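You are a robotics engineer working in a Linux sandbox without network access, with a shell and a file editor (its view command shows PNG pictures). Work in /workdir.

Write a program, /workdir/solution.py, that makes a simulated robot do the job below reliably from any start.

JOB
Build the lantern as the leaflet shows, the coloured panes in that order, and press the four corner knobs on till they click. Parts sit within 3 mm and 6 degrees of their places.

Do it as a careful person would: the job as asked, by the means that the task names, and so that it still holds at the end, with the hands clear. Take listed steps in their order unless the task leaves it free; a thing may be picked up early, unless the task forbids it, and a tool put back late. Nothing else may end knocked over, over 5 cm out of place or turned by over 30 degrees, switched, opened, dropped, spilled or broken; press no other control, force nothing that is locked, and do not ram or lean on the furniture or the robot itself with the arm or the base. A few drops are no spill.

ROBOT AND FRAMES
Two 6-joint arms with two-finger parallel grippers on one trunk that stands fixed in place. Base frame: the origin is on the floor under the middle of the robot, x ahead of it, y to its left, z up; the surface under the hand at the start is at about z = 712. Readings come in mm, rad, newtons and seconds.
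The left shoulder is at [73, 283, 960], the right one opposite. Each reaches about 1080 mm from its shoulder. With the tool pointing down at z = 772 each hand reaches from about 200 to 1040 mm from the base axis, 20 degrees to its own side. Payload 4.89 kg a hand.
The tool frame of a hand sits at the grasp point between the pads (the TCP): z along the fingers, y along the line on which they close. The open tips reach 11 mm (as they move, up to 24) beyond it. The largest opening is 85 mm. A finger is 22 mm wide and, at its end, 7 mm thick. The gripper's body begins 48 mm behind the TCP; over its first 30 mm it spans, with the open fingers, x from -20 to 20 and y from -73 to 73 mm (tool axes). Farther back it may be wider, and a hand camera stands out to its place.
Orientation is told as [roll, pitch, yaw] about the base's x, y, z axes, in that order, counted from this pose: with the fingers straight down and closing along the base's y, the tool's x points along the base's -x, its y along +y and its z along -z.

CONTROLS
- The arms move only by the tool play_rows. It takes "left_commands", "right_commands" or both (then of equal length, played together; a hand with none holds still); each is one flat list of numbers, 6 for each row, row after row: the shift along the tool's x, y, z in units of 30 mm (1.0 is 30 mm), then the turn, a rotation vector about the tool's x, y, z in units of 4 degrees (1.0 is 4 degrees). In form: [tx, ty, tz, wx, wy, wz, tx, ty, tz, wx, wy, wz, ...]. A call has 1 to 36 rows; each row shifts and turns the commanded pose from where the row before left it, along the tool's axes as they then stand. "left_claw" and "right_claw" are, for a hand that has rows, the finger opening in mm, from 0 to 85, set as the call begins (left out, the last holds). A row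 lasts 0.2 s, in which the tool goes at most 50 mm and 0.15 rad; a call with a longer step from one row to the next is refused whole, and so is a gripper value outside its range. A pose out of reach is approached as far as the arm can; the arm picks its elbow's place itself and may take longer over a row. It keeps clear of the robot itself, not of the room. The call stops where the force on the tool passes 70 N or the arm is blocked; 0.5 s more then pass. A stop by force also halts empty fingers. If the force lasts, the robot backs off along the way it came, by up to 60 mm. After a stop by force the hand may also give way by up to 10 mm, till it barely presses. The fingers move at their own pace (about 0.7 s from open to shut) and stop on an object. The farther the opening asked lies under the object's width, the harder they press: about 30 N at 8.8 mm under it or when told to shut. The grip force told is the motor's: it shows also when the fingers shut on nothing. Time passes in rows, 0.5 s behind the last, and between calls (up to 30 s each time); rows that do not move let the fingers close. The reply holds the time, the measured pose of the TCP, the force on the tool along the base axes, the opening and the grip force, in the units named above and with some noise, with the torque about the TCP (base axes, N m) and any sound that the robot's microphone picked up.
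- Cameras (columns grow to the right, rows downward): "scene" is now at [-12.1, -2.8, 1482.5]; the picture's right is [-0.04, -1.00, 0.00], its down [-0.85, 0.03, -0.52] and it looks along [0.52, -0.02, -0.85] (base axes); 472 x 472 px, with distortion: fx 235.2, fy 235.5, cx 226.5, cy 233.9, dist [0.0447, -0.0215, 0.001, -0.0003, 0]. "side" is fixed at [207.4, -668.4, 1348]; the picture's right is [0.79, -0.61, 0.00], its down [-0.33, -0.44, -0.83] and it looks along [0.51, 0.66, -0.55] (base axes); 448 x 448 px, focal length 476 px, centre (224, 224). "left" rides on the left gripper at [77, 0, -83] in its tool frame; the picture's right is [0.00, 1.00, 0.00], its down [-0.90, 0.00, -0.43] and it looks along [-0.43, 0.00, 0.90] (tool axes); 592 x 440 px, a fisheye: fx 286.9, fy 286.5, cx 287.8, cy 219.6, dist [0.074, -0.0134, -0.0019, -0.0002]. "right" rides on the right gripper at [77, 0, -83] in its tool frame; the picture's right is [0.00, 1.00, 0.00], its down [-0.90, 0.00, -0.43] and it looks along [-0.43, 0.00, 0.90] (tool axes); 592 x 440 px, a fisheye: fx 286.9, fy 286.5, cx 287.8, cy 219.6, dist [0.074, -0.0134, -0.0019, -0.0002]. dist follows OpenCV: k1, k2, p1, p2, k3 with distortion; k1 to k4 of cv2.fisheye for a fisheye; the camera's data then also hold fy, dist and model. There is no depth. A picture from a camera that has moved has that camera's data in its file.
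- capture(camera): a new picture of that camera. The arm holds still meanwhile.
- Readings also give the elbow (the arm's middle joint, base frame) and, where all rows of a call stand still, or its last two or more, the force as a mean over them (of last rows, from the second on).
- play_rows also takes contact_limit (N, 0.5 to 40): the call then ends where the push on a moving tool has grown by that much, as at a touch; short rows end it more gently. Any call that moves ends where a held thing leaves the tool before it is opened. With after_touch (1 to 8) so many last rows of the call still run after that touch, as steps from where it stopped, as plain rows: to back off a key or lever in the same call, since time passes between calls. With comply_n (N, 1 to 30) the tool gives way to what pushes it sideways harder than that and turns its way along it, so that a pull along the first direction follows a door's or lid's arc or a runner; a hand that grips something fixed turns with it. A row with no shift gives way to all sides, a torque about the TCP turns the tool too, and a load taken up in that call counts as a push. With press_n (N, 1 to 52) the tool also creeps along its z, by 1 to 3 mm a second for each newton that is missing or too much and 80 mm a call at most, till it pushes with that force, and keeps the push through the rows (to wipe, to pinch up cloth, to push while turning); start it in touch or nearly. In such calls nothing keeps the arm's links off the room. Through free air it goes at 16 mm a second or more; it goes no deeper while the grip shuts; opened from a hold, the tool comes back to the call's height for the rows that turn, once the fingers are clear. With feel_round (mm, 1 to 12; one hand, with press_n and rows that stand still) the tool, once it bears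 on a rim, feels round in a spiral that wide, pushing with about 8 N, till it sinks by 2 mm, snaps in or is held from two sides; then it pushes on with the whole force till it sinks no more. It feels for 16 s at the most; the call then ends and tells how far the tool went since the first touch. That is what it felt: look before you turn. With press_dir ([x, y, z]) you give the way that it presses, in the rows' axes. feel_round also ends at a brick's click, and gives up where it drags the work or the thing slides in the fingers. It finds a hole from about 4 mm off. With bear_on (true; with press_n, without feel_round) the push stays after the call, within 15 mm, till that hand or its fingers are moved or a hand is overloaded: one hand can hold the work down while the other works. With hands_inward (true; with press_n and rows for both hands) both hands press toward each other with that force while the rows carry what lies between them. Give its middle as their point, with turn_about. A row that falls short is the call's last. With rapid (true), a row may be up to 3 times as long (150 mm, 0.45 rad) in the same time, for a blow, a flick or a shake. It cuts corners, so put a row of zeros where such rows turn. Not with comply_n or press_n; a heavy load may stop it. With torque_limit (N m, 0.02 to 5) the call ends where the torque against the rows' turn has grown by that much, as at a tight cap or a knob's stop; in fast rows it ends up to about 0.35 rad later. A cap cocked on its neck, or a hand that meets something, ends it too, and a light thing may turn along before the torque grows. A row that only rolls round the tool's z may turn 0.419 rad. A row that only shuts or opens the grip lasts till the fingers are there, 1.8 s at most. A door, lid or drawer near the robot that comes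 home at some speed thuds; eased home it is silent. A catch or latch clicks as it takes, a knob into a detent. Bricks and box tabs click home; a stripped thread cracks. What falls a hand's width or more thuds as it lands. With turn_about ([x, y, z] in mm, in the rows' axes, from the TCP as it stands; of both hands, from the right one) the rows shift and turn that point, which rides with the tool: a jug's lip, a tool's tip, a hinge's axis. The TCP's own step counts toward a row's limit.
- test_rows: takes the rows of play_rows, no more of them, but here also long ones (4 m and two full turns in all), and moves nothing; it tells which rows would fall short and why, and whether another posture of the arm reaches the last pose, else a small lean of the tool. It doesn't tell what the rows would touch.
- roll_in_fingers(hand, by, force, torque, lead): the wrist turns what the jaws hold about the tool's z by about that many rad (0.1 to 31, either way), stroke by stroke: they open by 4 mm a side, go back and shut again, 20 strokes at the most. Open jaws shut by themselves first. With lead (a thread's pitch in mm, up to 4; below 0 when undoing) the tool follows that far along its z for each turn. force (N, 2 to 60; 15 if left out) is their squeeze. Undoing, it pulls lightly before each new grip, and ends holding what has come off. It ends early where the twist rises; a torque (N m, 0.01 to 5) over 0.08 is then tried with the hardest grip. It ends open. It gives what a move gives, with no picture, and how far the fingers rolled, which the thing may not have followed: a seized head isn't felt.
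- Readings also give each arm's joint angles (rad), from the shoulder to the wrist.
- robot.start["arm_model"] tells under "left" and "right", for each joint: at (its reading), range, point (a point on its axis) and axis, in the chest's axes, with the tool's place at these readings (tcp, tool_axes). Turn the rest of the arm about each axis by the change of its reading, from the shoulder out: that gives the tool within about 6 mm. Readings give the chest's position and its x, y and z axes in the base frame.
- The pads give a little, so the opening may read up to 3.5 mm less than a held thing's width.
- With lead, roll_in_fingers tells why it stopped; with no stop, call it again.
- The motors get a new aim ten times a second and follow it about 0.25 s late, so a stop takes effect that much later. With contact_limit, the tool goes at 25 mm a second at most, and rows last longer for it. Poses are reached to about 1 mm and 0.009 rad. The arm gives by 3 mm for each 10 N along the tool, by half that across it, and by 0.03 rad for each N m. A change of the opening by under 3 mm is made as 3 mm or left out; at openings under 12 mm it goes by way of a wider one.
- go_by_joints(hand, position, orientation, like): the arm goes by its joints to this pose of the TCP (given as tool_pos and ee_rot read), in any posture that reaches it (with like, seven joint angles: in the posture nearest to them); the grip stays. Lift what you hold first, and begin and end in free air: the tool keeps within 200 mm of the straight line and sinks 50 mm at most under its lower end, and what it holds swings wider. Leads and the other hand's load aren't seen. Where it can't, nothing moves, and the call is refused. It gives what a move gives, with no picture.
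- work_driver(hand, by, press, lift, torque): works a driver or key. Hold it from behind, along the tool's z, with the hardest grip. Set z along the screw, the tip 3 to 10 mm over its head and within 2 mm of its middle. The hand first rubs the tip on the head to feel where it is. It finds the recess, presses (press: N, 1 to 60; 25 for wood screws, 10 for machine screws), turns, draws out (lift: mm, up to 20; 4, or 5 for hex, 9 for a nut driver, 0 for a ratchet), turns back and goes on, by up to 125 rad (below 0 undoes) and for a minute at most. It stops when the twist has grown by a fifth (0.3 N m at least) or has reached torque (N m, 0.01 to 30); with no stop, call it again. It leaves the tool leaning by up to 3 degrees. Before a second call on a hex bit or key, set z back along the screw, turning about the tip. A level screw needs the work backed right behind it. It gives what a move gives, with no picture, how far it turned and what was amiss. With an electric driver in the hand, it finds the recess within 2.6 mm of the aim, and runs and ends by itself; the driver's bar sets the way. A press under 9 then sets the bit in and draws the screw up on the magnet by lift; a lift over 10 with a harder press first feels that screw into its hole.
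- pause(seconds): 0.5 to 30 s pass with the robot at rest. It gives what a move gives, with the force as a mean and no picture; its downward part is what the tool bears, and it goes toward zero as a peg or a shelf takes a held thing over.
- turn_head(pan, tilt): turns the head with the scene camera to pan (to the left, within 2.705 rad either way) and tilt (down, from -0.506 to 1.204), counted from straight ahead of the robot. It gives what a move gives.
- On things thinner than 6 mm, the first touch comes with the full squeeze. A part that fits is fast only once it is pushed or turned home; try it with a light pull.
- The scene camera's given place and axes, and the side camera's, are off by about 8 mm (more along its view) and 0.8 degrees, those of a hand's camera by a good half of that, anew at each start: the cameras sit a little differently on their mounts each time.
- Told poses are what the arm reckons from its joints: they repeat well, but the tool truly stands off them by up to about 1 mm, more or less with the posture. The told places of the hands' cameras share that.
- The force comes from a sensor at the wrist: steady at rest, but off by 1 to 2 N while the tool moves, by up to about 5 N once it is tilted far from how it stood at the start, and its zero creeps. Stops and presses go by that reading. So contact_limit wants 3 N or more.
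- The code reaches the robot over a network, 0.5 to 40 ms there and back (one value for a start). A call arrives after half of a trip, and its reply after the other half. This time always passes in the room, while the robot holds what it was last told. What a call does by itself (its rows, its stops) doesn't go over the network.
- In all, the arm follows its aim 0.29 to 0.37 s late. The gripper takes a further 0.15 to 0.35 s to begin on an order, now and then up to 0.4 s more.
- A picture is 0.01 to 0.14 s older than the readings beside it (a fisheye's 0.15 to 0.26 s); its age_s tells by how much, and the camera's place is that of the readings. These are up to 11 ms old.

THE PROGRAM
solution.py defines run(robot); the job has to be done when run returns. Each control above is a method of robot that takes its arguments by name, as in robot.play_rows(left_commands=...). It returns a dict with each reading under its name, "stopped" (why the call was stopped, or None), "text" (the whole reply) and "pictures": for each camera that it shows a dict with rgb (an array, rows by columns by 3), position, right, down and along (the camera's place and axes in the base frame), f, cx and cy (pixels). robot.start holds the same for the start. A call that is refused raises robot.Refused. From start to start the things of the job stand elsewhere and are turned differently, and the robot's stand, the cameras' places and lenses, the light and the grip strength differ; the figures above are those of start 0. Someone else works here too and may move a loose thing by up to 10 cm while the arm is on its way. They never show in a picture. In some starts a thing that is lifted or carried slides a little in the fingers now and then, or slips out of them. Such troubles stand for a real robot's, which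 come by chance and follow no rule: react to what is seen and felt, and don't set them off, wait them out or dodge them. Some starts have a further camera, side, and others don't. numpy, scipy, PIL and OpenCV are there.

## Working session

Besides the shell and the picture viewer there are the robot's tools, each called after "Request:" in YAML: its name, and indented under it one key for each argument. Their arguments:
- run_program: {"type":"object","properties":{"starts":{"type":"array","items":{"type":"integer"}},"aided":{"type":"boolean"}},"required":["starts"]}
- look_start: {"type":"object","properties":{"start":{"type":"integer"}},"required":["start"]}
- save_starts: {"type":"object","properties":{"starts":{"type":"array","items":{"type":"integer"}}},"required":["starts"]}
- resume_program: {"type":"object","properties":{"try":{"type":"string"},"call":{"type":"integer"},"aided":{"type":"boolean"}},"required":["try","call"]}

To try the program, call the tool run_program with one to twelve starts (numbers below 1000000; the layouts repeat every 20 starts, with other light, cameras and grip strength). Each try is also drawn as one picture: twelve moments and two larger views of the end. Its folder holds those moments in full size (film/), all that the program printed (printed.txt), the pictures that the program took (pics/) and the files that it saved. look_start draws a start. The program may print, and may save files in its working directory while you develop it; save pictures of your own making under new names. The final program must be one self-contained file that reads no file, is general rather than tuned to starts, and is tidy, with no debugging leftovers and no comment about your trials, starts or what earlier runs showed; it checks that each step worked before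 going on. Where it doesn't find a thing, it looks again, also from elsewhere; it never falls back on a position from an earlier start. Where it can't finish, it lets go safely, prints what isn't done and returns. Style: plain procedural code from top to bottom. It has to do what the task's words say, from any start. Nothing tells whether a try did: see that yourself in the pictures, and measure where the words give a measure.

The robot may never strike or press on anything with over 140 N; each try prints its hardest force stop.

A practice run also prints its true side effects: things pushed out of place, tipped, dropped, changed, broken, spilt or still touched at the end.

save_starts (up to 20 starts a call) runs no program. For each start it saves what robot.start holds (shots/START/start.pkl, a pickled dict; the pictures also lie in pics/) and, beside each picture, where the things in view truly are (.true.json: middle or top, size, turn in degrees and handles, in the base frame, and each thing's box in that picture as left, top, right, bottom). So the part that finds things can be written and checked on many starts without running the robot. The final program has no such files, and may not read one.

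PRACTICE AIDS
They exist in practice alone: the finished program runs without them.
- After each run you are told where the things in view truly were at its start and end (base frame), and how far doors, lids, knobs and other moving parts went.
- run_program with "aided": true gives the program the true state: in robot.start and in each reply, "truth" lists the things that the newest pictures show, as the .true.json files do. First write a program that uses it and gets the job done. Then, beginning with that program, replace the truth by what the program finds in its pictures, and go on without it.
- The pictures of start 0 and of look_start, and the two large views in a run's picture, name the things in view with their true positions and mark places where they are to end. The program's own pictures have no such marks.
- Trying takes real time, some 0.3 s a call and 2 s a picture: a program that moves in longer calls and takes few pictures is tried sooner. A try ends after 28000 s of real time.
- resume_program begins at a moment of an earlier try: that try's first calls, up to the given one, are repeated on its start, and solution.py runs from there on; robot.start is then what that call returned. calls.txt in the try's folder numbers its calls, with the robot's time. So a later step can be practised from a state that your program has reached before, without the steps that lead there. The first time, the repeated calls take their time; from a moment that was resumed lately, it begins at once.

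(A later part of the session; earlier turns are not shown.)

```bash
cd /workdir && ls && ls src dev && md5sum solution.py dev/final_v*.py && cat dev/final.py
```

```text
__pycache__
dev
pics
runs
shots
solution.py
src
start0
truth_list.py
view
dev:
build.sh
col1.py
col2.py
corr0_left.npy
corr0_right.npy
devlib.py
droptest.py
ed.py
exp1.py
exp2.py
exp20.py
exp3.py
exp4.py
exp5.py
exp6.py
exp7.py
exp8.py
explib.py
f.sh
final.py
final_v1.py
final_v2.py
final_v3.py
hook.py
inject.py
mc.py
mont.py
mounts.pkl
mounts2.pkl
o1.py
o10.py
o11.py
o12.py
o13.py
o14.py
o15.py
o16.py
o17.py
o18.py
o19.py
o2.py
o20.py
o21.py
o22.py
o23.py
o24.py
o25.py
o26.py
o27.py
o28.py
o29.py
o3.py
o30.py
o31.py
o4.py
o5.py
o6.py
o7.py
o8.py
o9.py
off.py
probes.py
replay.py
resume.sh
resume2.sh
resume3.sh
sum.py
t1.py
t2.py
t3.py
t4.py
t5.py
vis.py

src:
10_head.py
20_shapes.py
30_camera.py
40_motion.py
50_find.py
55_plan.py
60_survey.py
70_handle.py
80_steps.py
431348407fa6c528fa71f51e08fe884d  solution.py
f457e8f821800dcb1bc7d396dd4607d4  dev/final_v1.py
dba13f7b2807b9f5276f7a56ec741a83  dev/final_v2.py
431348407fa6c528fa71f51e08fe884d  dev/final_v3.py
"""src/*.py without the development calls -> argv[1]"""
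import ast,glob,sys,re,builtins
text=''.join(open(f).read() for f in sorted(glob.glob('/workdir/src/[0-9]*.py'))); lines=text.split('\n'); drop=set()
def dev(n):
    if isinstance(n,ast.Expr) and isinstance(n.value,ast.Call) and getattr(n.value.func,'id','') in('note','keep','mark'): return True
    return isinstance(n,(ast.For,ast.If)) and not n.orelse and all(map(dev,n.body))
for n in ast.walk(ast.parse(text)):
    if dev(n): drop|=set(range(n.lineno-1,n.end_lineno))
out='\n'.join(l for i,l in enumerate(lines) if i not in drop).rstrip('\n')+'\n'
tree=ast.parse(out); open(sys.argv[1],'w').write(out)
top=set()
for n in tree.body:
    if isinstance(n,(ast.FunctionDef,ast.ClassDef)): top.add(n.name)
    elif isinstance(n,(ast.Import,ast.ImportFrom)): top|={a.asname or a.name for a in n.names}
    else: top|={m.id for m in ast.walk(n) if isinstance(m,ast.Name) and isinstance(m.ctx,ast.Store)}
loads={m.id for m in ast.walk(tree) if isinstance(m,ast.Name) and isinstance(m.ctx,ast.Load)}
print('unused top:',top-loads)
for f in tree.body:
    if isinstance(f,ast.FunctionDef):
        st={m.id for m in ast.walk(f) if isinstance(m,ast.Name) and isinstance(m.ctx,ast.Store)}|{m.arg for m in ast.walk(f) if isinstance(m,ast.arg)}|{m.name for m in ast.walk(f) if isinstance(m,(ast.FunctionDef,ast.ExceptHandler)) and m is not f and m.name}
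        ld={m.id for m in ast.walk(f) if isinstance(m,ast.Name) and isinstance(m.ctx,ast.Load)}
        if st-ld-{'_'}: print('unused in',f.name,st-ld-{'_'})
        if ld-st-top-set(dir(builtins)): print('UNDEFINED in',f.name,ld-st-top-set(dir(builtins)))
        if st&top: print('shadows in',f.name,st&top)
L=out.split('\n'); print(len(L),'lines; over 120:',sum(len(l)>120 for l in L),'over 130:',sum(len(l)>130 for l in L),'max',max(map(len,L)))
```

```bash
cd /workdir && python3 dev/final.py solution.py && cp solution.py dev/final_v4.py && md5sum solution.py && diff dev/final_v3.py solution.py; python3 -c "import ast;ast.parse(open('solution.py').read())"; grep -n "open(\|pickle\|truth\|np.load" solution.py
```

```text
unused top: {'run', '_'}
shadows in shifted {'x', 'y'}
shadows in square {'x', 'y'}
shadows in circle {'x', 'y'}
shadows in board_shape {'x', 'y', '_'}
shadows in base_shape {'y', 'x'}
shadows in post_shape {'x', 'y'}
shadows in frame_shape {'x', 'y'}
shadows in pads_shape {'side'}
shadows in surface_points {'_'}
shadows in part_points {'point'}
shadows in new_part {'name'}
shadows in gripper_solids {'side'}
shadows in camera_pose {'_'}
shadows in bearing {'x', 'point', 'y'}
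shadows in wrist_joints {'y', 'x', 'side', '_'}
shadows in parts_named {'name'}
shadows in the {'name'}
shadows in is_missing {'name'}
shadows in tint {'name'}
shadows in patches {'name'}
shadows in turn_to_grooves {'y', 'x', '_'}
shadows in coloured_poses {'name'}
shadows in home_in {'_'}
shadows in holder_of {'name'}
shadows in candidates {'name'}
shadows in stray_patches {'name'}
shadows in find_close {'_', 'name'}
shadows in hand_points {'point'}
shadows in height_maps {'_'}
shadows in grasps_of {'_', 'x', 'point'}
shadows in park {'_'}
shadows in calibrate {'_'}
shadows in survey {'x', 'y', 'name'}
shadows in add_missing {'name'}
shadows in nearest_hand {'point'}
shadows in inspect {'name'}
shadows in search {'_', 'name'}
shadows in nudge {'x', 'y'}
shadows in hover_over {'_'}
shadows in take {'x', '_'}
shadows in feel_in {'_'}
shadows in pushing_poses {'_'}
shadows in shove {'_'}
shadows in press_knob {'_'}
shadows in spare_parts {'name'}
shadows in install {'name'}
shadows in vacant {'name'}
shadows in next_post {'y', 'x', '_'}
shadows in next_knob {'y', 'x'}
shadows in build {'_', 'name'}
shadows in look_over {'_'}
shadows in run {'name'}
2145 lines; over 120: 0 over 130: 0 max 120
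b833c5b7d5743add3984cb2f0c0bd206  solution.py
26a27,28
> SHOULDER_ROOM = 285.0           # a wrist stays this far from either shoulder's upright axis
> TRUNK_ROOM = 210.0              # and this far ahead of the trunk's
612c614
<     """The distance that upper arm and forearm must span for a pose."""
---
>     """The distance that upper arm and forearm must span for a pose; infinite if the wrist would meet the robot."""
614c616,626
<     return np.inf if joints is None else float(np.linalg.norm(joints[-1] - world.shoulder[hand]))
---
>     if joints is None or joints[:, 0].min() < TRUNK_ROOM:
>         return np.inf
>     if any(np.hypot(*(joints[0] - shoulder)[:2]) < SHOULDER_ROOM for shoulder in world.shoulder.values()):
>         return np.inf
>     return float(np.linalg.norm(joints[-1] - world.shoulder[hand]))
> 
> 
> def keeps_falling_short(hand, tool):
>     """Whether an arm has more than once failed to reach much the same pose."""
>     return sum(apart(tool, missed) < 60 and np.linalg.norm(step_between(tool, missed)[3:]) < np.radians(15)
>                for other, missed in world.misses if other == hand) > 1
658a671,672
>     if not arrived and not world.reply["stopped"]:
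>         world.misses.append((hand, goal))
1155a1170,1171
>     if keeps_falling_short(hand, tool):
>         return np.inf
1272c1288
<     """A picture of a target, from higher up and with more lean if room and reach need that; None if it cannot."""
---
>     """A picture of a target, from higher up and with another lean if room and reach need that; None if it cannot."""
1275c1291
<     for lift, more in itertools.product((0, 30, 60), (0, 8, 16, 24, 32)):
---
>     for lift, more in itertools.product((0, 30, 60), (0, 8, 16, 24, 32, -8, -16, -24)):
1291c1307
<     world.bumps, world.setbacks, world.random = 0, 0, np.random.default_rng(0)
---
>     world.bumps, world.setbacks, world.misses, world.random = 0, 0, [], np.random.default_rng(0)
1478c1494,1495
<     swung = spread_of(4, 1), spread_of(15, 1.5), 3, 0.25 if part.kind == "knob" else 0.08
---
>     pitches = spread_of(39, 3) if part.kind == "roof" else spread_of(15, 1.5)
>     swung = spread_of(4, 1), pitches, 3, 0.25 if part.kind == "knob" else 0.08
2000a2018
>     world.misses = []
```

Request:
run_program:
  starts: [130,131,132,133,134,135,136,137,138,139]
  aided: false

```text
start 130: the program ran to its end; ended at 767 s after 450 calls; force stops 0; side effects: none; picture: runs/056_start130/film.png
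truly, at the start (base frame, mm): grooved lantern post middle [725.0, 230.0, 778.0], turned -90.0 degrees; grooved lantern post middle [725.0, 160.0, 778.0], turned -90.0 degrees; grooved lantern post middle [650.0, 230.0, 778.0], turned 0.0 degrees; grooved lantern post middle [650.0, 160.0, 778.0], turned 0.0 degrees; red resin pane middle [729.0, -405.0, 763.0], turned -90.0 degrees; yellow resin pane middle [659.0, -270.0, 763.0], turned -90.0 degrees; green resin pane middle [729.0, -270.0, 763.0], turned -90.0 degrees; blue resin pane middle [659.0, -405.0, 763.0], turned -90.0 degrees; battery tea light middle [594.0, 197.0, 736.0], turned -60.0 degrees; lantern top frame middle [540.0, -270.0, 730.0], turned -90.0 degrees; copper lantern roof middle [466.0, -445.0, 743.0], turned 46.0 degrees; corner knob middle [461.0, 100.0, 722.0], turned 133.0 degrees; corner knob middle [513.0, -39.0, 728.0], turned 179.0 degrees; corner knob middle [620.0, 67.0, 728.0], turned 45.0 degrees; corner knob middle [483.0, 37.0, 728.0], turned 45.0 degrees; lantern base middle [655.0, -100.0, 726.0], turned -90.0 degrees
truly, at the end (base frame, mm): grooved lantern post middle [608.0, -147.0, 782.0], turned -180.0 degrees; grooved lantern post middle [702.0, -147.0, 782.0], turned -90.0 degrees; grooved lantern post middle [702.0, -53.0, 782.0], turned 0.0 degrees; grooved lantern post middle [608.0, -53.0, 782.0], turned 90.0 degrees; red resin pane middle [608.0, -100.0, 779.0], turned -90.0 degrees; yellow resin pane middle [654.0, -147.0, 779.0], turned -180.0 degrees; green resin pane middle [703.0, -99.0, 779.0], turned -90.0 degrees; blue resin pane middle [655.0, -53.0, 779.0], turned 180.0 degrees; battery tea light middle [655.0, -101.0, 747.0], turned -107.0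 degrees; lantern top frame middle [655.0, -100.0, 830.0], turned 180.0 degrees; copper lantern roof middle [656.0, -99.0, 854.0], turned 89.0 degrees; corner knob middle [702.0, -147.0, 845.0], turned 164.0 degrees; corner knob middle [702.0, -53.0, 845.0], turned 165.0 degrees; corner knob middle [608.0, -147.0, 845.0], turned 30.0 degrees; corner knob middle [608.0, -53.0, 845.0], turned 30.0 degrees
truly, parts that move: left desk unit top drawer slides from 0 (shut) to 313 (open) mm: 0 at the start, 0 to 0 on the way, 0 at the end; middle desk unit top drawer slides from 0 (shut) to 313 (open) mm: 0 at the start, 0 to 0 on the way, 0 at the end
The lantern is built.

start 131: the program ran to its end; ended at 822 s after 478 calls; force stops 0; side effects: none; picture: runs/056_start131/film.png
truly, at the start (base frame, mm): grooved lantern post middle [675.0, 280.0, 778.0], turned -90.0 degrees; grooved lantern post middle [675.0, 210.0, 778.0], turned -90.0 degrees; grooved lantern post middle [600.0, 280.0, 778.0], turned 0.0 degrees; grooved lantern post middle [600.0, 210.0, 778.0], turned 0.0 degrees; red resin pane middle [679.0, -355.0, 763.0], turned -90.0 degrees; yellow resin pane middle [609.0, -220.0, 763.0], turned -90.0 degrees; green resin pane middle [679.0, -220.0, 763.0], turned -90.0 degrees; blue resin pane middle [609.0, -355.0, 763.0], turned -90.0 degrees; battery tea light middle [476.0, 88.0, 736.0], turned 157.0 degrees; lantern top frame middle [490.0, -220.0, 730.0], turned -90.0 degrees; copper lantern roof middle [540.0, -393.0, 744.0], turned 95.0 degrees; corner knob middle [577.0, 327.0, 728.0], turned 78.0 degrees; corner knob middle [556.0, 231.0, 728.0], turned -125.0 degrees; corner knob middle [492.0, -35.0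, 728.0], turned 59.0 degrees; corner knob middle [412.0, -28.0, 722.0], turned 46.0 degrees; felt pen middle [913.0, 236.0, 1010.0], turned -100.0 degrees
truly, at the end (base frame, mm): grooved lantern post middle [558.0, -98.0, 782.0], turned 180.0 degrees; grooved lantern post middle [652.0, -98.0, 782.0], turned -90.0 degrees; grooved lantern post middle [653.0, -4.0, 782.0], turned 0.0 degrees; grooved lantern post middle [559.0, -3.0, 782.0], turned 89.0 degrees; red resin pane middle [558.0, -51.0, 779.0], turned -90.0 degrees; yellow resin pane middle [605.0, -98.0, 779.0], turned 0.0 degrees; green resin pane middle [652.0, -52.0, 779.0], turned -90.0 degrees; blue resin pane middle [606.0, -4.0, 779.0], turned 180.0 degrees; battery tea light middle [605.0, -50.0, 747.0], turned 107.0 degrees; lantern top frame middle [605.0, -50.0, 831.0], turned 0.0 degrees; copper lantern roof middle [605.0, -50.0, 854.0], turned 91.0 degrees; corner knob middle [558.0, -98.0, 845.0], turned 61.0 degrees; corner knob middle [652.0, -98.0, 845.0], turned -154.0 degrees; corner knob middle [558.0, -3.0, 845.0], turned 74.0 degrees; corner knob middle [653.0, -4.0, 845.0], turned 60.0 degrees
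The lantern is built.

start 132: the program ran to its end; ended at 904 s after 387 calls; force stops 0; side effects: none; picture: runs/056_start132/film.png
truly, at the start (base frame, mm): grooved lantern post middle [725.0, 230.0, 778.0], turned -90.0 degrees; grooved lantern post middle [725.0, 160.0, 778.0], turned -90.0 degrees; grooved lantern post middle [650.0, 230.0, 778.0], turned 0.0 degrees; grooved lantern post middle [650.0, 160.0, 778.0], turned 0.0 degrees; red resin pane middle [729.0, -405.0, 763.0], turned -90.0 degrees; yellow resin pane middle [659.0, -270.0, 763.0], turned -90.0 degrees; green resin pane middle [729.0, -270.0, 763.0], turned -90.0 degrees; blue resin pane middle [659.0, -405.0, 763.0], turned -90.0 degrees; battery tea light middle [633.0, 26.0, 736.0], turned 76.0 degrees; lantern top frame middle [540.0, -270.0, 730.0], turned -90.0 degrees; copper lantern roof middle [519.0, -118.0, 744.0], turned -142.0 degrees; corner knob middle [521.0, 71.0, 728.0], turned -62.0 degrees; corner knob middle [463.0, -45.0, 722.0], turned 98.0 degrees; corner knob middle [598.0, 182.0, 728.0], turned -105.0 degrees; corner knob middle [504.0, 32.0, 728.0], turned 69.0 degrees; lantern base middle [655.0, -100.0, 726.0], turned -90.0 degrees
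truly, at the end (base frame, mm): grooved lantern post middle [608.0, -148.0, 782.0], turned -180.0 degrees; grooved lantern post middle [708.0, -29.0, 778.0], turned -90.0 degrees; grooved lantern post middle [702.0, -53.0, 782.0], turned 0.0 degrees; grooved lantern post middle [608.0, -54.0, 782.0], turned 90.0 degrees; red resin pane middle [729.0, -405.0, 763.0], turned -90.0 degrees; yellow resin pane middle [659.0, -270.0, 763.0], turned -90.0 degrees; green resin pane middle [729.0, -270.0, 763.0], turned -90.0 degrees; blue resin pane middle [659.0, -405.0, 763.0], turned -90.0 degrees; battery tea light middle [633.0, 26.0, 736.0], turned 76.0 degrees; lantern top frame middle [540.0, -270.0, 730.0], turned -90.0 degrees; copper lantern roof middle [519.0, -118.0, 744.0], turned -142.0 degrees; corner knob middle [521.0, 71.0, 728.0], turned -62.0 degrees; corner knob middle [463.0, -45.0, 722.0], turned 98.0 degrees; corner knob middle [598.0, 182.0, 728.0], turned -105.0 degrees; corner knob middle [504.0, 32.0, 728.0], turned 69.0 degrees
truly, parts that move: left desk unit top drawer slides from 0 (shut) to 313 (open) mm: 0 at the start, 0 to 0 on the way, 0 at the end
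Stopped: a post would not go into its place
Not built in: 1 x frame, 1 x blue pane, 1 x green pane, 1 x yellow pane, 1 x red pane, 1 x post, 1 x roof, 1 x light, 4 x knob

start 133: the program ran to its end; ended at 846 s after 486 calls; force stops 0; side effects: none; picture: runs/056_start133/film.png
truly, at the start (base frame, mm): grooved lantern post middle [825.0, 180.0, 778.0], turned -90.0 degrees; grooved lantern post middle [825.0, 110.0, 778.0], turned -90.0 degrees; grooved lantern post middle [750.0, 180.0, 778.0], turned 0.0 degrees; grooved lantern post middle [750.0, 110.0, 778.0], turned 0.0 degrees; red resin pane middle [829.0, -455.0, 763.0], turned -90.0 degrees; yellow resin pane middle [759.0, -320.0, 763.0], turned -90.0 degrees; green resin pane middle [829.0, -320.0, 763.0], turned -90.0 degrees; blue resin pane middle [759.0, -455.0, 763.0], turned -90.0 degrees; battery tea light middle [747.0, 228.0, 736.0], turned -144.0 degrees; lantern top frame middle [640.0, -320.0, 730.0], turned -90.0 degrees; copper lantern roof middle [561.0, -509.0, 742.0], turned -106.0 degrees; corner knob middle [677.0, 243.0, 722.0], turned 106.0 degrees; corner knob middle [843.0, 239.0, 722.0], turned 23.0 degrees; corner knob middle [657.0, -179.0, 728.0], turned 103.0 degrees; corner knob middle [829.0, -38.0, 728.0], turned 66.0 degrees; lantern project board middle [715.0, -150.0, 724.0], turned -90.0 degrees
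truly, at the end (base frame, mm): grooved lantern post middle [707.0, -197.0, 782.0], turned 180.0 degrees; grooved lantern post middle [708.0, -103.0, 782.0], turned 90.0 degrees; grooved lantern post middle [802.0, -103.0, 782.0], turned 0.0 degrees; grooved lantern post middle [801.0, -198.0, 782.0], turned -89.0 degrees; red resin pane middle [707.0, -150.0, 779.0], turned 90.0 degrees; yellow resin pane middle [754.0, -198.0, 779.0], turned 180.0 degrees; green resin pane middle [801.0, -150.0, 779.0], turned -90.0 degrees; blue resin pane middle [754.0, -103.0, 779.0], turned 0.0 degrees; battery tea light middle [753.0, -151.0, 747.0], turned -12.0 degrees; lantern top frame middle [754.0, -150.0, 830.0], turned 180.0 degrees; copper lantern roof middle [755.0, -150.0, 854.0], turned -90.0 degrees; corner knob middle [708.0, -103.0, 845.0], turned 135.0 degrees; corner knob middle [707.0, -197.0, 845.0], turned 55.0 degrees; corner knob middle [802.0, -103.0, 845.0], turned 88.0 degrees; corner knob middle [801.0, -198.0, 845.0], turned 69.0 degrees; left desk unit top drawer middle [534.0, 433.0, 603.0], slid to 0.0 (shut 0.0, open 313.0)
truly, parts that move: left desk unit top drawer slides from 0 (shut) to 313 (open) mm: 0 at the start, 0 to 0 on the way, 0 at the end; middle desk unit top drawer slides from 0 (shut) to 313 (open) mm: 0 at the start, 0 to 0 on the way, 0 at the end
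The lantern is built.

start 134: the program ran to its end; ended at 771 s after 459 calls; force stops 0; side effects: none; picture: runs/056_start134/film.png
truly, at the start (base frame, mm): grooved lantern post middle [675.0, 280.0, 778.0], turned -90.0 degrees; grooved lantern post middle [675.0, 210.0, 778.0], turned -90.0 degrees; grooved lantern post middle [600.0, 280.0, 778.0], turned 0.0 degrees; grooved lantern post middle [600.0, 210.0, 778.0], turned 0.0 degrees; red resin pane middle [679.0, -355.0, 763.0], turned -90.0 degrees; yellow resin pane middle [609.0, -220.0, 763.0], turned -90.0 degrees; green resin pane middle [679.0, -220.0, 763.0], turned -90.0 degrees; blue resin pane middle [609.0, -355.0, 763.0], turned -90.0 degrees; battery tea light middle [532.0, 141.0, 736.0], turned 18.0 degrees; lantern top frame middle [490.0, -220.0, 730.0], turned -90.0 degrees; copper lantern roof middle [428.0, -353.0, 744.0], turned 179.0 degrees; corner knob middle [572.0, 326.0, 728.0], turned 62.0 degrees; corner knob middle [622.0, 326.0, 728.0], turned 104.0 degrees; corner knob middle [599.0, 59.0, 728.0], turned -132.0 degrees; corner knob middle [441.0, 297.0, 728.0], turned 65.0 degrees; felt pen middle [913.0, 236.0, 1010.0], turned -100.0 degrees
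truly, at the end (base frame, mm): grooved lantern post middle [652.0, -97.0, 782.0], turned -90.0 degrees; grooved lantern post middle [558.0, -97.0, 782.0], turned -180.0 degrees; grooved lantern post middle [652.0, -3.0, 782.0], turned -2.0 degrees; grooved lantern post middle [558.0, -3.0, 782.0], turned 89.0 degrees; red resin pane middle [557.0, -51.0, 779.0], turned -90.0 degrees; yellow resin pane middle [604.0, -98.0, 779.0], turned 0.0 degrees; green resin pane middle [651.0, -50.0, 779.0], turned -90.0 degrees; blue resin pane middle [604.0, -3.0, 779.0], turned -179.0 degrees; battery tea light middle [604.0, -50.0, 747.0], turned -28.0 degrees; lantern top frame middle [605.0, -50.0, 830.0], turned 0.0 degrees; copper lantern roof middle [605.0, -50.0, 854.0], turned 180.0 degrees; corner knob middle [558.0, -3.0, 845.0], turned 34.0 degrees; corner knob middle [558.0, -98.0, 845.0], turned 31.0 degrees; corner knob middle [652.0, -97.0, 845.0], turned -162.0 degrees; corner knob middle [652.0, -3.0, 845.0], turned 50.0 degrees
The lantern is built.

start 135: the program ran to its end; ended at 785 s after 466 calls; force stops 0; side effects: none; picture: runs/056_start135/film.png
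truly, at the start (base frame, mm): grooved lantern post middle [775.0, 280.0, 778.0], turned -90.0 degrees; grooved lantern post middle [775.0, 210.0, 778.0], turned -90.0 degrees; grooved lantern post middle [700.0, 280.0, 778.0], turned 0.0 degrees; grooved lantern post middle [700.0, 210.0, 778.0], turned 0.0 degrees; red resin pane middle [779.0, -355.0, 763.0], turned -90.0 degrees; yellow resin pane middle [709.0, -220.0, 763.0], turned -90.0 degrees; green resin pane middle [779.0, -220.0, 763.0], turned -90.0 degrees; blue resin pane middle [709.0, -355.0, 763.0], turned -90.0 degrees; battery tea light middle [604.0, 212.0, 736.0], turned 115.0 degrees; lantern top frame middle [590.0, -220.0, 730.0], turned -90.0 degrees; copper lantern roof middle [514.0, -406.0, 742.0], turned 179.0 degrees; corner knob middle [740.0, 344.0, 722.0], turned 6.0 degrees; corner knob middle [546.0, -3.0, 728.0], turned 17.0 degrees; corner knob middle [631.0, 305.0, 728.0], turned -121.0 degrees; corner knob middle [597.0, 5.0, 728.0], turned 4.0 degrees; felt pen middle [1013.0, 236.0, 1010.0], turned -100.0 degrees
truly, at the end (base frame, mm): grooved lantern post middle [659.0, -99.0, 782.0], turned -179.0 degrees; grooved lantern post middle [753.0, -97.0, 782.0], turned -89.0 degrees; grooved lantern post middle [752.0, -3.0, 782.0], turned 0.0 degrees; grooved lantern post middle [658.0, -4.0, 782.0], turned 91.0 degrees; red resin pane middle [658.0, -52.0, 779.0], turned -89.0 degrees; yellow resin pane middle [706.0, -98.0, 779.0], turned -179.0 degrees; green resin pane middle [752.0, -51.0, 779.0], turned -89.0 degrees; blue resin pane middle [705.0, -3.0, 779.0], turned -179.0 degrees; battery tea light middle [705.0, -51.0, 747.0], turned 73.0 degrees; lantern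 top frame middle [705.0, -51.0, 831.0], turned 1.0 degrees; copper lantern roof middle [706.0, -50.0, 854.0], turned -180.0 degrees; corner knob middle [752.0, -3.0, 845.0], turned 51.0 degrees; corner knob middle [658.0, -4.0, 845.0], turned 34.0 degrees; corner knob middle [659.0, -99.0, 845.0], turned -149.0 degrees; corner knob middle [753.0, -97.0, 845.0], turned 6.0 degrees
truly, parts that move: left desk unit top drawer slides from 0 (shut) to 313 (open) mm: 0 at the start, 0 to 0 on the way, 0 at the end; middle desk unit top drawer slides from 0 (shut) to 313 (open) mm: 0 at the start, 0 to 0 on the way, 0 at the end
The lantern is built.

start 136: the program ran to its end; ended at 1050 s after 617 calls; force stops 0; side effects: none; picture: runs/056_start136/film.png
truly, at the start (base frame, mm): grooved lantern post middle [725.0, 180.0, 778.0], turned -90.0 degrees; grooved lantern post middle [725.0, 110.0, 778.0], turned -90.0 degrees; grooved lantern post middle [650.0, 180.0, 778.0], turned 0.0 degrees; grooved lantern post middle [650.0, 110.0, 778.0], turned 0.0 degrees; red resin pane middle [729.0, -455.0, 763.0], turned -90.0 degrees; yellow resin pane middle [659.0, -320.0, 763.0], turned -90.0 degrees; green resin pane middle [729.0, -320.0, 763.0], turned -90.0 degrees; blue resin pane middle [659.0, -455.0, 763.0], turned -90.0 degrees; battery tea light middle [541.0, 246.0, 733.0], turned -178.0 degrees; lantern top frame middle [540.0, -320.0, 730.0], turned -90.0 degrees; copper lantern roof middle [493.0, -186.0, 744.0], turned -91.0 degrees; corner knob middle [665.0, 72.0, 728.0], turned -77.0 degrees; corner knob middle [561.0, -141.0, 728.0], turned 155.0 degrees; corner knob middle [615.0, 203.0, 728.0], turned -162.0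 degrees; corner knob middle [648.0, 32.0, 728.0], turned -71.0 degrees; lantern project board middle [615.0, -150.0, 724.0], turned -90.0 degrees
truly, at the end (base frame, mm): grooved lantern post middle [609.0, -198.0, 782.0], turned 179.0 degrees; grooved lantern post middle [703.0, -198.0, 782.0], turned -90.0 degrees; grooved lantern post middle [703.0, -104.0, 782.0], turned 1.0 degrees; grooved lantern post middle [609.0, -104.0, 782.0], turned 91.0 degrees; red resin pane middle [610.0, -151.0, 779.0], turned 90.0 degrees; yellow resin pane middle [656.0, -198.0, 779.0], turned -180.0 degrees; green resin pane middle [703.0, -151.0, 779.0], turned -90.0 degrees; blue resin pane middle [656.0, -104.0, 779.0], turned 0.0 degrees; battery tea light middle [657.0, -152.0, 747.0], turned 92.0 degrees; lantern top frame middle [656.0, -151.0, 830.0], turned 180.0 degrees; copper lantern roof middle [657.0, -150.0, 854.0], turned -90.0 degrees; corner knob middle [609.0, -104.0, 845.0], turned -46.0 degrees; corner knob middle [703.0, -198.0, 845.0], turned 167.0 degrees; corner knob middle [703.0, -104.0, 845.0], turned 168.0 degrees; corner knob middle [609.0, -198.0, 845.0], turned -87.0 degrees
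truly, parts that move: left desk unit top drawer slides from 0 (shut) to 313 (open) mm: 0 at the start, 0 to 0 on the way, 0 at the end; middle desk unit top drawer slides from 0 (shut) to 313 (open) mm: 0 at the start, 0 to 0 on the way, 0 at the end
The lantern is built.

start 137: the program ran to its end; ended at 763 s after 448 calls; force stops 0; side effects: none; picture: runs/056_start137/film.png
truly, at the start (base frame, mm): grooved lantern post middle [725.0, 280.0, 778.0], turned -90.0 degrees; grooved lantern post middle [725.0, 210.0, 778.0], turned -90.0 degrees; grooved lantern post middle [650.0, 280.0, 778.0], turned 0.0 degrees; grooved lantern post middle [650.0, 210.0, 778.0], turned 0.0 degrees; red resin pane middle [729.0, -355.0, 763.0], turned -90.0 degrees; yellow resin pane middle [659.0, -220.0, 763.0], turned -90.0 degrees; green resin pane middle [729.0, -220.0, 763.0], turned -90.0 degrees; blue resin pane middle [659.0, -355.0, 763.0], turned -90.0 degrees; battery tea light middle [587.0, 93.0, 736.0], turned 81.0 degrees; lantern top frame middle [540.0, -220.0, 730.0], turned -90.0 degrees; copper lantern roof middle [498.0, -409.0, 744.0], turned 155.0 degrees; corner knob middle [666.0, 319.0, 728.0], turned -108.0 degrees; corner knob middle [604.0, 212.0, 728.0], turned 160.0 degrees; corner knob middle [461.0, 249.0, 722.0], turned 166.0 degrees; corner knob middle [643.0, 103.0, 728.0], turned -168.0 degrees; coloured pencil middle [960.0, -363.0, 1020.0], turned -167.0 degrees
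truly, at the end (base frame, mm): grooved lantern post middle [608.0, -97.0, 782.0], turned 179.0 degrees; grooved lantern post middle [702.0, -97.0, 782.0], turned -90.0 degrees; grooved lantern post middle [702.0, -3.0, 782.0], turned 0.0 degrees; grooved lantern post middle [608.0, -3.0, 782.0], turned 92.0 degrees; red resin pane middle [609.0, -51.0, 779.0], turned -90.0 degrees; yellow resin pane middle [655.0, -97.0, 779.0], turned 180.0 degrees; green resin pane middle [703.0, -51.0, 779.0], turned -90.0 degrees; blue resin pane middle [656.0, -3.0, 779.0], turned 180.0 degrees; battery tea light middle [655.0, -50.0, 747.0], turned 33.0 degrees; lantern top frame middle [655.0, -50.0, 830.0], turned 0.0 degrees; copper lantern roof middle [656.0, -50.0, 854.0], turned -180.0 degrees; corner knob middle [608.0, -97.0, 845.0], turned 147.0 degrees; corner knob middle [702.0, -97.0, 845.0], turned 128.0 degrees; corner knob middle [608.0, -3.0, 845.0], turned 122.0 degrees; corner knob middle [702.0, -3.0, 845.0], turned 177.0 degrees
truly, parts that move: middle desk unit top drawer slides from 0 (shut) to 313 (open) mm: 0 at the start, 0 to 0 on the way, 0 at the end
The lantern is built.

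start 138: the program ran to its end; ended at 6 s after 8 calls; force stops 0; side effects: none; picture: runs/056_start138/film.png
truly, at the start (base frame, mm): grooved lantern post middle [725.0, 230.0, 778.0], turned -90.0 degrees; grooved lantern post middle [725.0, 160.0, 778.0], turned -90.0 degrees; grooved lantern post middle [650.0, 230.0, 778.0], turned 0.0 degrees; grooved lantern post middle [650.0, 160.0, 778.0], turned 0.0 degrees; red resin pane middle [729.0, -405.0, 763.0], turned -90.0 degrees; yellow resin pane middle [659.0, -270.0, 763.0], turned -90.0 degrees; green resin pane middle [729.0, -270.0, 763.0], turned -90.0 degrees; blue resin pane middle [659.0, -405.0, 763.0], turned -90.0 degrees; battery tea light middle [478.0, 38.0, 736.0], turned 151.0 degrees; lantern top frame middle [540.0, -270.0, 730.0], turned -90.0 degrees; copper lantern roof middle [593.0, -485.0, 744.0], turned -152.0 degrees; corner knob middle [605.0, 166.0, 728.0], turned 102.0 degrees; corner knob middle [545.0, 171.0, 728.0], turned -66.0 degrees; corner knob middle [574.0, 71.0, 728.0], turned -151.0 degrees; corner knob middle [732.0, -190.0, 728.0], turned -158.0 degrees; lantern project board middle [615.0, -100.0, 724.0], turned -90.0 degrees
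truly, at the end (base frame, mm): grooved lantern post middle [725.0, 230.0, 778.0], turned -90.0 degrees; grooved lantern post middle [725.0, 160.0, 778.0], turned -90.0 degrees; grooved lantern post middle [650.0, 230.0, 778.0], turned 0.0 degrees; grooved lantern post middle [650.0, 160.0, 778.0], turned 0.0 degrees; red resin pane middle [729.0, -405.0, 763.0], turned -90.0 degrees; yellow resin pane middle [659.0, -270.0, 763.0], turned -90.0 degrees; green resin pane middle [729.0, -270.0, 763.0], turned -90.0 degrees; blue resin pane middle [659.0, -405.0, 763.0], turned -90.0 degrees; battery tea light middle [478.0, 38.0, 736.0], turned 151.0 degrees; lantern top frame middle [540.0, -270.0, 730.0], turned -90.0 degrees; copper lantern roof middle [593.0, -485.0, 744.0], turned -152.0 degrees; corner knob middle [605.0, 166.0, 728.0], turned 102.0 degrees; corner knob middle [545.0, 171.0, 728.0], turned -66.0 degrees; corner knob middle [574.0, 71.0, 728.0], turned -151.0 degrees; corner knob middle [732.0, -190.0, 728.0], turned -158.0 degrees; felt pen middle [962.0, 170.0, 1014.0], turned -99.0 degrees
Stopped: the board is not in sight
Not built in: 1 x base, 1 x frame, 1 x blue pane, 1 x green pane, 1 x yellow pane, 1 x red pane, 4 x post, 1 x roof, 1 x light, 4 x knob

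start 139: the program ran to its end; ended at 980 s after 545 calls; force stops 0; side effects: none; picture: runs/056_start139/film.png
truly, at the start (base frame, mm): grooved lantern post middle [725.0, 330.0, 778.0], turned -90.0 degrees; grooved lantern post middle [725.0, 260.0, 778.0], turned -90.0 degrees; grooved lantern post middle [650.0, 330.0, 778.0], turned 0.0 degrees; grooved lantern post middle [650.0, 260.0, 778.0], turned 0.0 degrees; red resin pane middle [729.0, -305.0, 763.0], turned -90.0 degrees; yellow resin pane middle [659.0, -170.0, 763.0], turned -90.0 degrees; green resin pane middle [729.0, -170.0, 763.0], turned -90.0 degrees; blue resin pane middle [659.0, -305.0, 763.0], turned -90.0 degrees; battery tea light middle [616.0, 122.0, 736.0], turned -55.0 degrees; lantern top frame middle [540.0, -170.0, 730.0], turned -90.0 degrees; copper lantern roof middle [497.0, -363.0, 744.0], turned 136.0 degrees; corner knob middle [685.0, 152.0, 728.0], turned -106.0 degrees; corner knob middle [423.0, -44.0, 722.0], turned 29.0 degrees; corner knob middle [746.0, 418.0, 722.0], turned 13.0 degrees; corner knob middle [462.0, 96.0, 722.0], turned 126.0 degrees; felt pen middle [963.0, 286.0, 1010.0], turned -100.0 degrees
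truly, at the end (base frame, mm): grooved lantern post middle [702.0, -47.0, 782.0], turned -90.0 degrees; grooved lantern post middle [608.0, -47.0, 782.0], turned -179.0 degrees; grooved lantern post middle [702.0, 47.0, 782.0], turned 0.0 degrees; grooved lantern post middle [608.0, 47.0, 782.0], turned 90.0 degrees; red resin pane middle [608.0, 1.0, 779.0], turned -90.0 degrees; yellow resin pane middle [655.0, -47.0, 779.0], turned 0.0 degrees; green resin pane middle [703.0, 0.0, 779.0], turned -90.0 degrees; blue resin pane middle [655.0, 47.0, 779.0], turned -180.0 degrees; battery tea light middle [655.0, 0.0, 747.0], turned -104.0 degrees; lantern top frame middle [655.0, 0.0, 830.0], turned 0.0 degrees; copper lantern roof middle [656.0, 1.0, 854.0], turned -180.0 degrees; corner knob middle [702.0, -47.0, 845.0], turned -119.0 degrees; corner knob middle [608.0, -47.0, 845.0], turned 14.0 degrees; corner knob middle [702.0, 47.0, 845.0], turned 31.0 degrees; corner knob middle [608.0, 47.0, 845.0], turned 109.0 degrees
truly, parts that move: middle desk unit top drawer slides from 0 (shut) to 313 (open) mm: 0 at the start, 0 to 0 on the way, 0 at the end
The lantern is built.
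```

```bash
cd /workdir && ls runs/056_start138 runs/056_start138/pics && cat runs/056_start138/calls.txt | cut -c1-200 && cat runs/056_start138/printed.txt; cat src/60_survey.py
```

```text
runs/056_start138:
calls.txt
film
film.png
pics
printed.txt
solution.py

runs/056_start138/pics:
000_left.json
000_left.png
000_right.json
000_right.png
000_scene.json
000_scene.png
000_side.json
000_side.png
002_left.json
002_left.png
004_right.json
004_right.png
006_left.json
006_left.png
009_right.json
009_right.png
1 1.7 s play_rows
2 1.7 s capture
3 2.8 s play_rows
4 2.8 s capture
5 4.7 s play_rows
6 4.7 s capture
7 6.3 s play_rows
8 6.3 s capture
Stopped: the board is not in sight
Not built in: 1 x base, 1 x frame, 1 x blue pane, 1 x green pane, 1 x yellow pane, 1 x red pane, 4 x post, 1 x roof, 1 x light, 4 x knob
# ---------------------------------------------------------------- getting to know the table

OVERVIEWS = ((20, 1000, 0), (-30, 975, 55), (110, 975, 0), (40, 975, -45))


def begin(robot):
    world.robot, world.reply, world.parts, world.sounds = robot, robot.start, [], ""
    world.bumps, world.setbacks, world.misses, world.random = 0, 0, [], np.random.default_rng(0)
    world.aim, world.shoulder, world.told_mount, world.mount, world.board_colour = {}, {}, {}, {}, {}
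    for hand in HANDS:
        world.aim[hand] = tool_of(hand)
        world.shoulder[hand] = np.add(robot.start["chest position"], robot.start["arm_model"][hand]["point"][0])
        world.told_mount[hand] = inverse(tool_of(hand)) @ camera_pose(robot.start["pictures"][hand])
        world.mount[hand] = world.told_mount[hand]


def find_board(views):
    """Finds the board that the kit is laid out on; tells whether the pictures show it."""
    found = patches(views, "board", (0,), (pose((650, 0, 0)), np.array([400, 750])))
    if not found or found[0][1][0] < 250 or found[0][1][1] < 80:
        return False
    world.board = pose(found[0][0][:3, 3], wrap(yaw_of(found[0][0]) + 90, 180))
    return True


def find_base(views):
    """Looks for the base in each picture alone, as the cameras do not yet agree. Unlike the frame, it has no window."""
    adopt([(score * tint_share([view], part), part)
           for view in views for score, part in candidates([view], "base", work_area())], 0.5)


def measure_board(views):
    board = new_part("board", world.board)
    best_pose(views, board, [board.pose], shifts(spread_of(12, 2), spread_of(12, 2)))
    fit(views, [loose([board], (5, 5, 0.1, 0.01, 0.01, 1))], spans=(4, 3, 2, 2))
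    note('board', P(world.board), P(board.pose), match(views, board))
    world.board = board.pose


def work_area():
    """The board and a wide margin round it."""
    return world.board @ pose((-10, 0, 0)), BOARD + (150, 160)


def overview(back=20.0, height=1000.0, swing=0.0):
    """Pictures of the whole board from high up, two by each hand."""
    views = []
    for hand, aside in (("left", 150), ("right", -260), ("left", 350), ("right", -50)):
        place = pose(world.board[:3, 3] + (-back, aside, 0), swing if hand == "left" else -swing) @ TOOL_DOWN
        if go(hand, at_height(place, height), claw=85, rest=1):
            views.append(look(hand))
    return views


def calibrate(hand, far_views):
    """Finds how the camera really sits on the hand, from pictures of the base at different attitudes."""
    base = the("base")
    ahead = bearing(hand, base.pose[:3, 3])
    stances = ((0, 0, ahead), (ahead + 70, 12, ahead), (ahead, 22, ahead + 60), (ahead, 22, ahead - 60),
               (ahead - 70, 12, ahead))
    views = [look_at(hand, base.pose[:3, 3], yaw, 875, lean, towards, 22) for yaw, lean, towards in stances]
    views, seen = [view for view in views if view], []
    for view in views:
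        guess = new_part("base", base.pose)
        best_pose([view], guess, [base.pose], shifts(spread_of(20, 2), spread_of(20, 2), spread_of(16, 4)))
        fit([view], [loose([guess], (10, 10, 10, 2, 2, 3))])
        if match([view], guess) > 0.5:
            seen.append((view, inverse(eye(view)) @ guess.pose))
    if len(seen) < 3:
        raise Unfinished(f"the {hand} camera could not be calibrated on the base")

    def disagreement(steps):
        place, mount = base.pose @ small_move(steps[:6]), world.told_mount[hand] @ small_move(steps[6:])
        gaps = [step_between(place, view.tool @ mount @ relative) * (1, 1, 1, 60, 60, 60) for view, relative in seen]
        return np.concatenate([*gaps, 0.3 * steps[6:] / MOUNT_SPREAD])

    steps = least_squares(disagreement, np.zeros(12), loss="soft_l1").x
    base.pose, world.mount[hand] = base.pose @ small_move(steps[:6]), world.told_mount[hand] @ small_move(steps[6:])
    views = [view for view, _ in seen] + [view for view in far_views if view.hand == hand]
    level = at_height(upright(base.pose), BOARD_Z + BASE_HEIGHT)
    groups = [loose([base], (5, 5, 1, 0.2, 0.2, 2), level), loose([new_part("pads", np.eye(4), hand)], [1e-3] * 6)]
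    fit(views, groups, spans=(5, 5, 4, 3, 2, 2), mount_too=True)
    note('calibrated', hand, len(seen), D(world.told_mount[hand], world.mount[hand]), P(base.pose))
    return views[:1]


def survey():
    """Finds the board, calibrates both cameras on the base and finds the parts."""
    views = [make_view(hand, world.robot.start["pictures"][hand]) for hand in HANDS]
    for x in (None, 550, 700):
        for hand, y in (("left", 200), ("right", -300)) if x else ():
            move(hand, pose((x, y, 1050)) @ TOOL_DOWN, rest=1)
            views.append(look(hand))
        if find_board(views):
            break
    else:
        raise Unfinished("the board is not in sight")
    for stance in OVERVIEWS:
        views += overview(*stance)
        find_board(views)
        find_base(views)
        if parts_named("base"):
            break
    else:
        raise Unfinished("the lantern's base is not in sight")
    base = the("base")
    base.built = True
    world.parts.append(new_part("leaflet", upright(base.pose)))
    for hand in HANDS[::-1]:
        views += calibrate(hand, views)
        base.holder.pose = the("leaflet").pose = upright(base.pose)
    find_board(views)
    measure_board(views)
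    for name in KIT:
        add_missing(name, views)
    for name in KIT:
        search(name)


def add_missing(name, views):
    if is_missing(name):
        adopt(candidates(views, name, (world.board, BOARD - 8) if name == "post" else work_area()), 0.27)


def nearest_hand(point):
    return min(HANDS, key=lambda hand: np.linalg.norm(point - world.shoulder[hand]))


def inspect(name, place, doubted=None, again=True):
    """Looks closely, from three sides, at a place where a part may lie in any attitude.

    A known part that is in doubt counts as an obstacle until the pictures are taken, and is forgotten then.
    """
    floor = lantern_top() if place[2, 3] > UP_HIGH else BOARD_Z
    spot = at_height(place, np.clip(place[2, 3], floor + 10, floor + 30))[:3, 3]
    hand, height = nearest_hand(spot), floor + (152 if name.split()[-1] in HOLDERS else 127)
    yaws = bearing(hand, spot) + world.random.uniform(-20, 20) + np.array([70, 0, -70])
    views = [view for yaw in yaws if (view := look_at(hand, spot, yaw, height, 8, yaw, 24))]
    world.parts = [part for part in world.parts if part is not doubted]
    known = len(parts_named(name))
    for i, view in enumerate(views): keep(f'{name}_i{i}', view)
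    if len(views) > 1:
        find_close(views, name, (pose(spot, yaw_of(world.board)), np.array([130, 130])))
    for part in parts_named(name)[known:]:
        if again and has_fallen(part) and apart(centre_of(part), place) > 55:
            inspect(name, centre_of(part), part, False)


def search(name):
    """Looks over the table, from ever different places, until all parts of a name are known."""
    for stance in OVERVIEWS:
        if is_missing(name):
            for hand in HANDS:
                call_up(hand)
            views = overview(*stance)
            for i, view in enumerate(views): keep(f'{name}_o{i}', view)
            for other in KIT:
                add_missing(other, views)
            for place, _ in stray_patches(views, name, work_area())[:5]:
                if is_missing(name):
                    inspect(name, place)


def look_again(part):
    """Looks for a part that may no longer be where it was known to be, first round that place."""
    inspect(part.name, centre_of(part), part)
    search(part.name)
```

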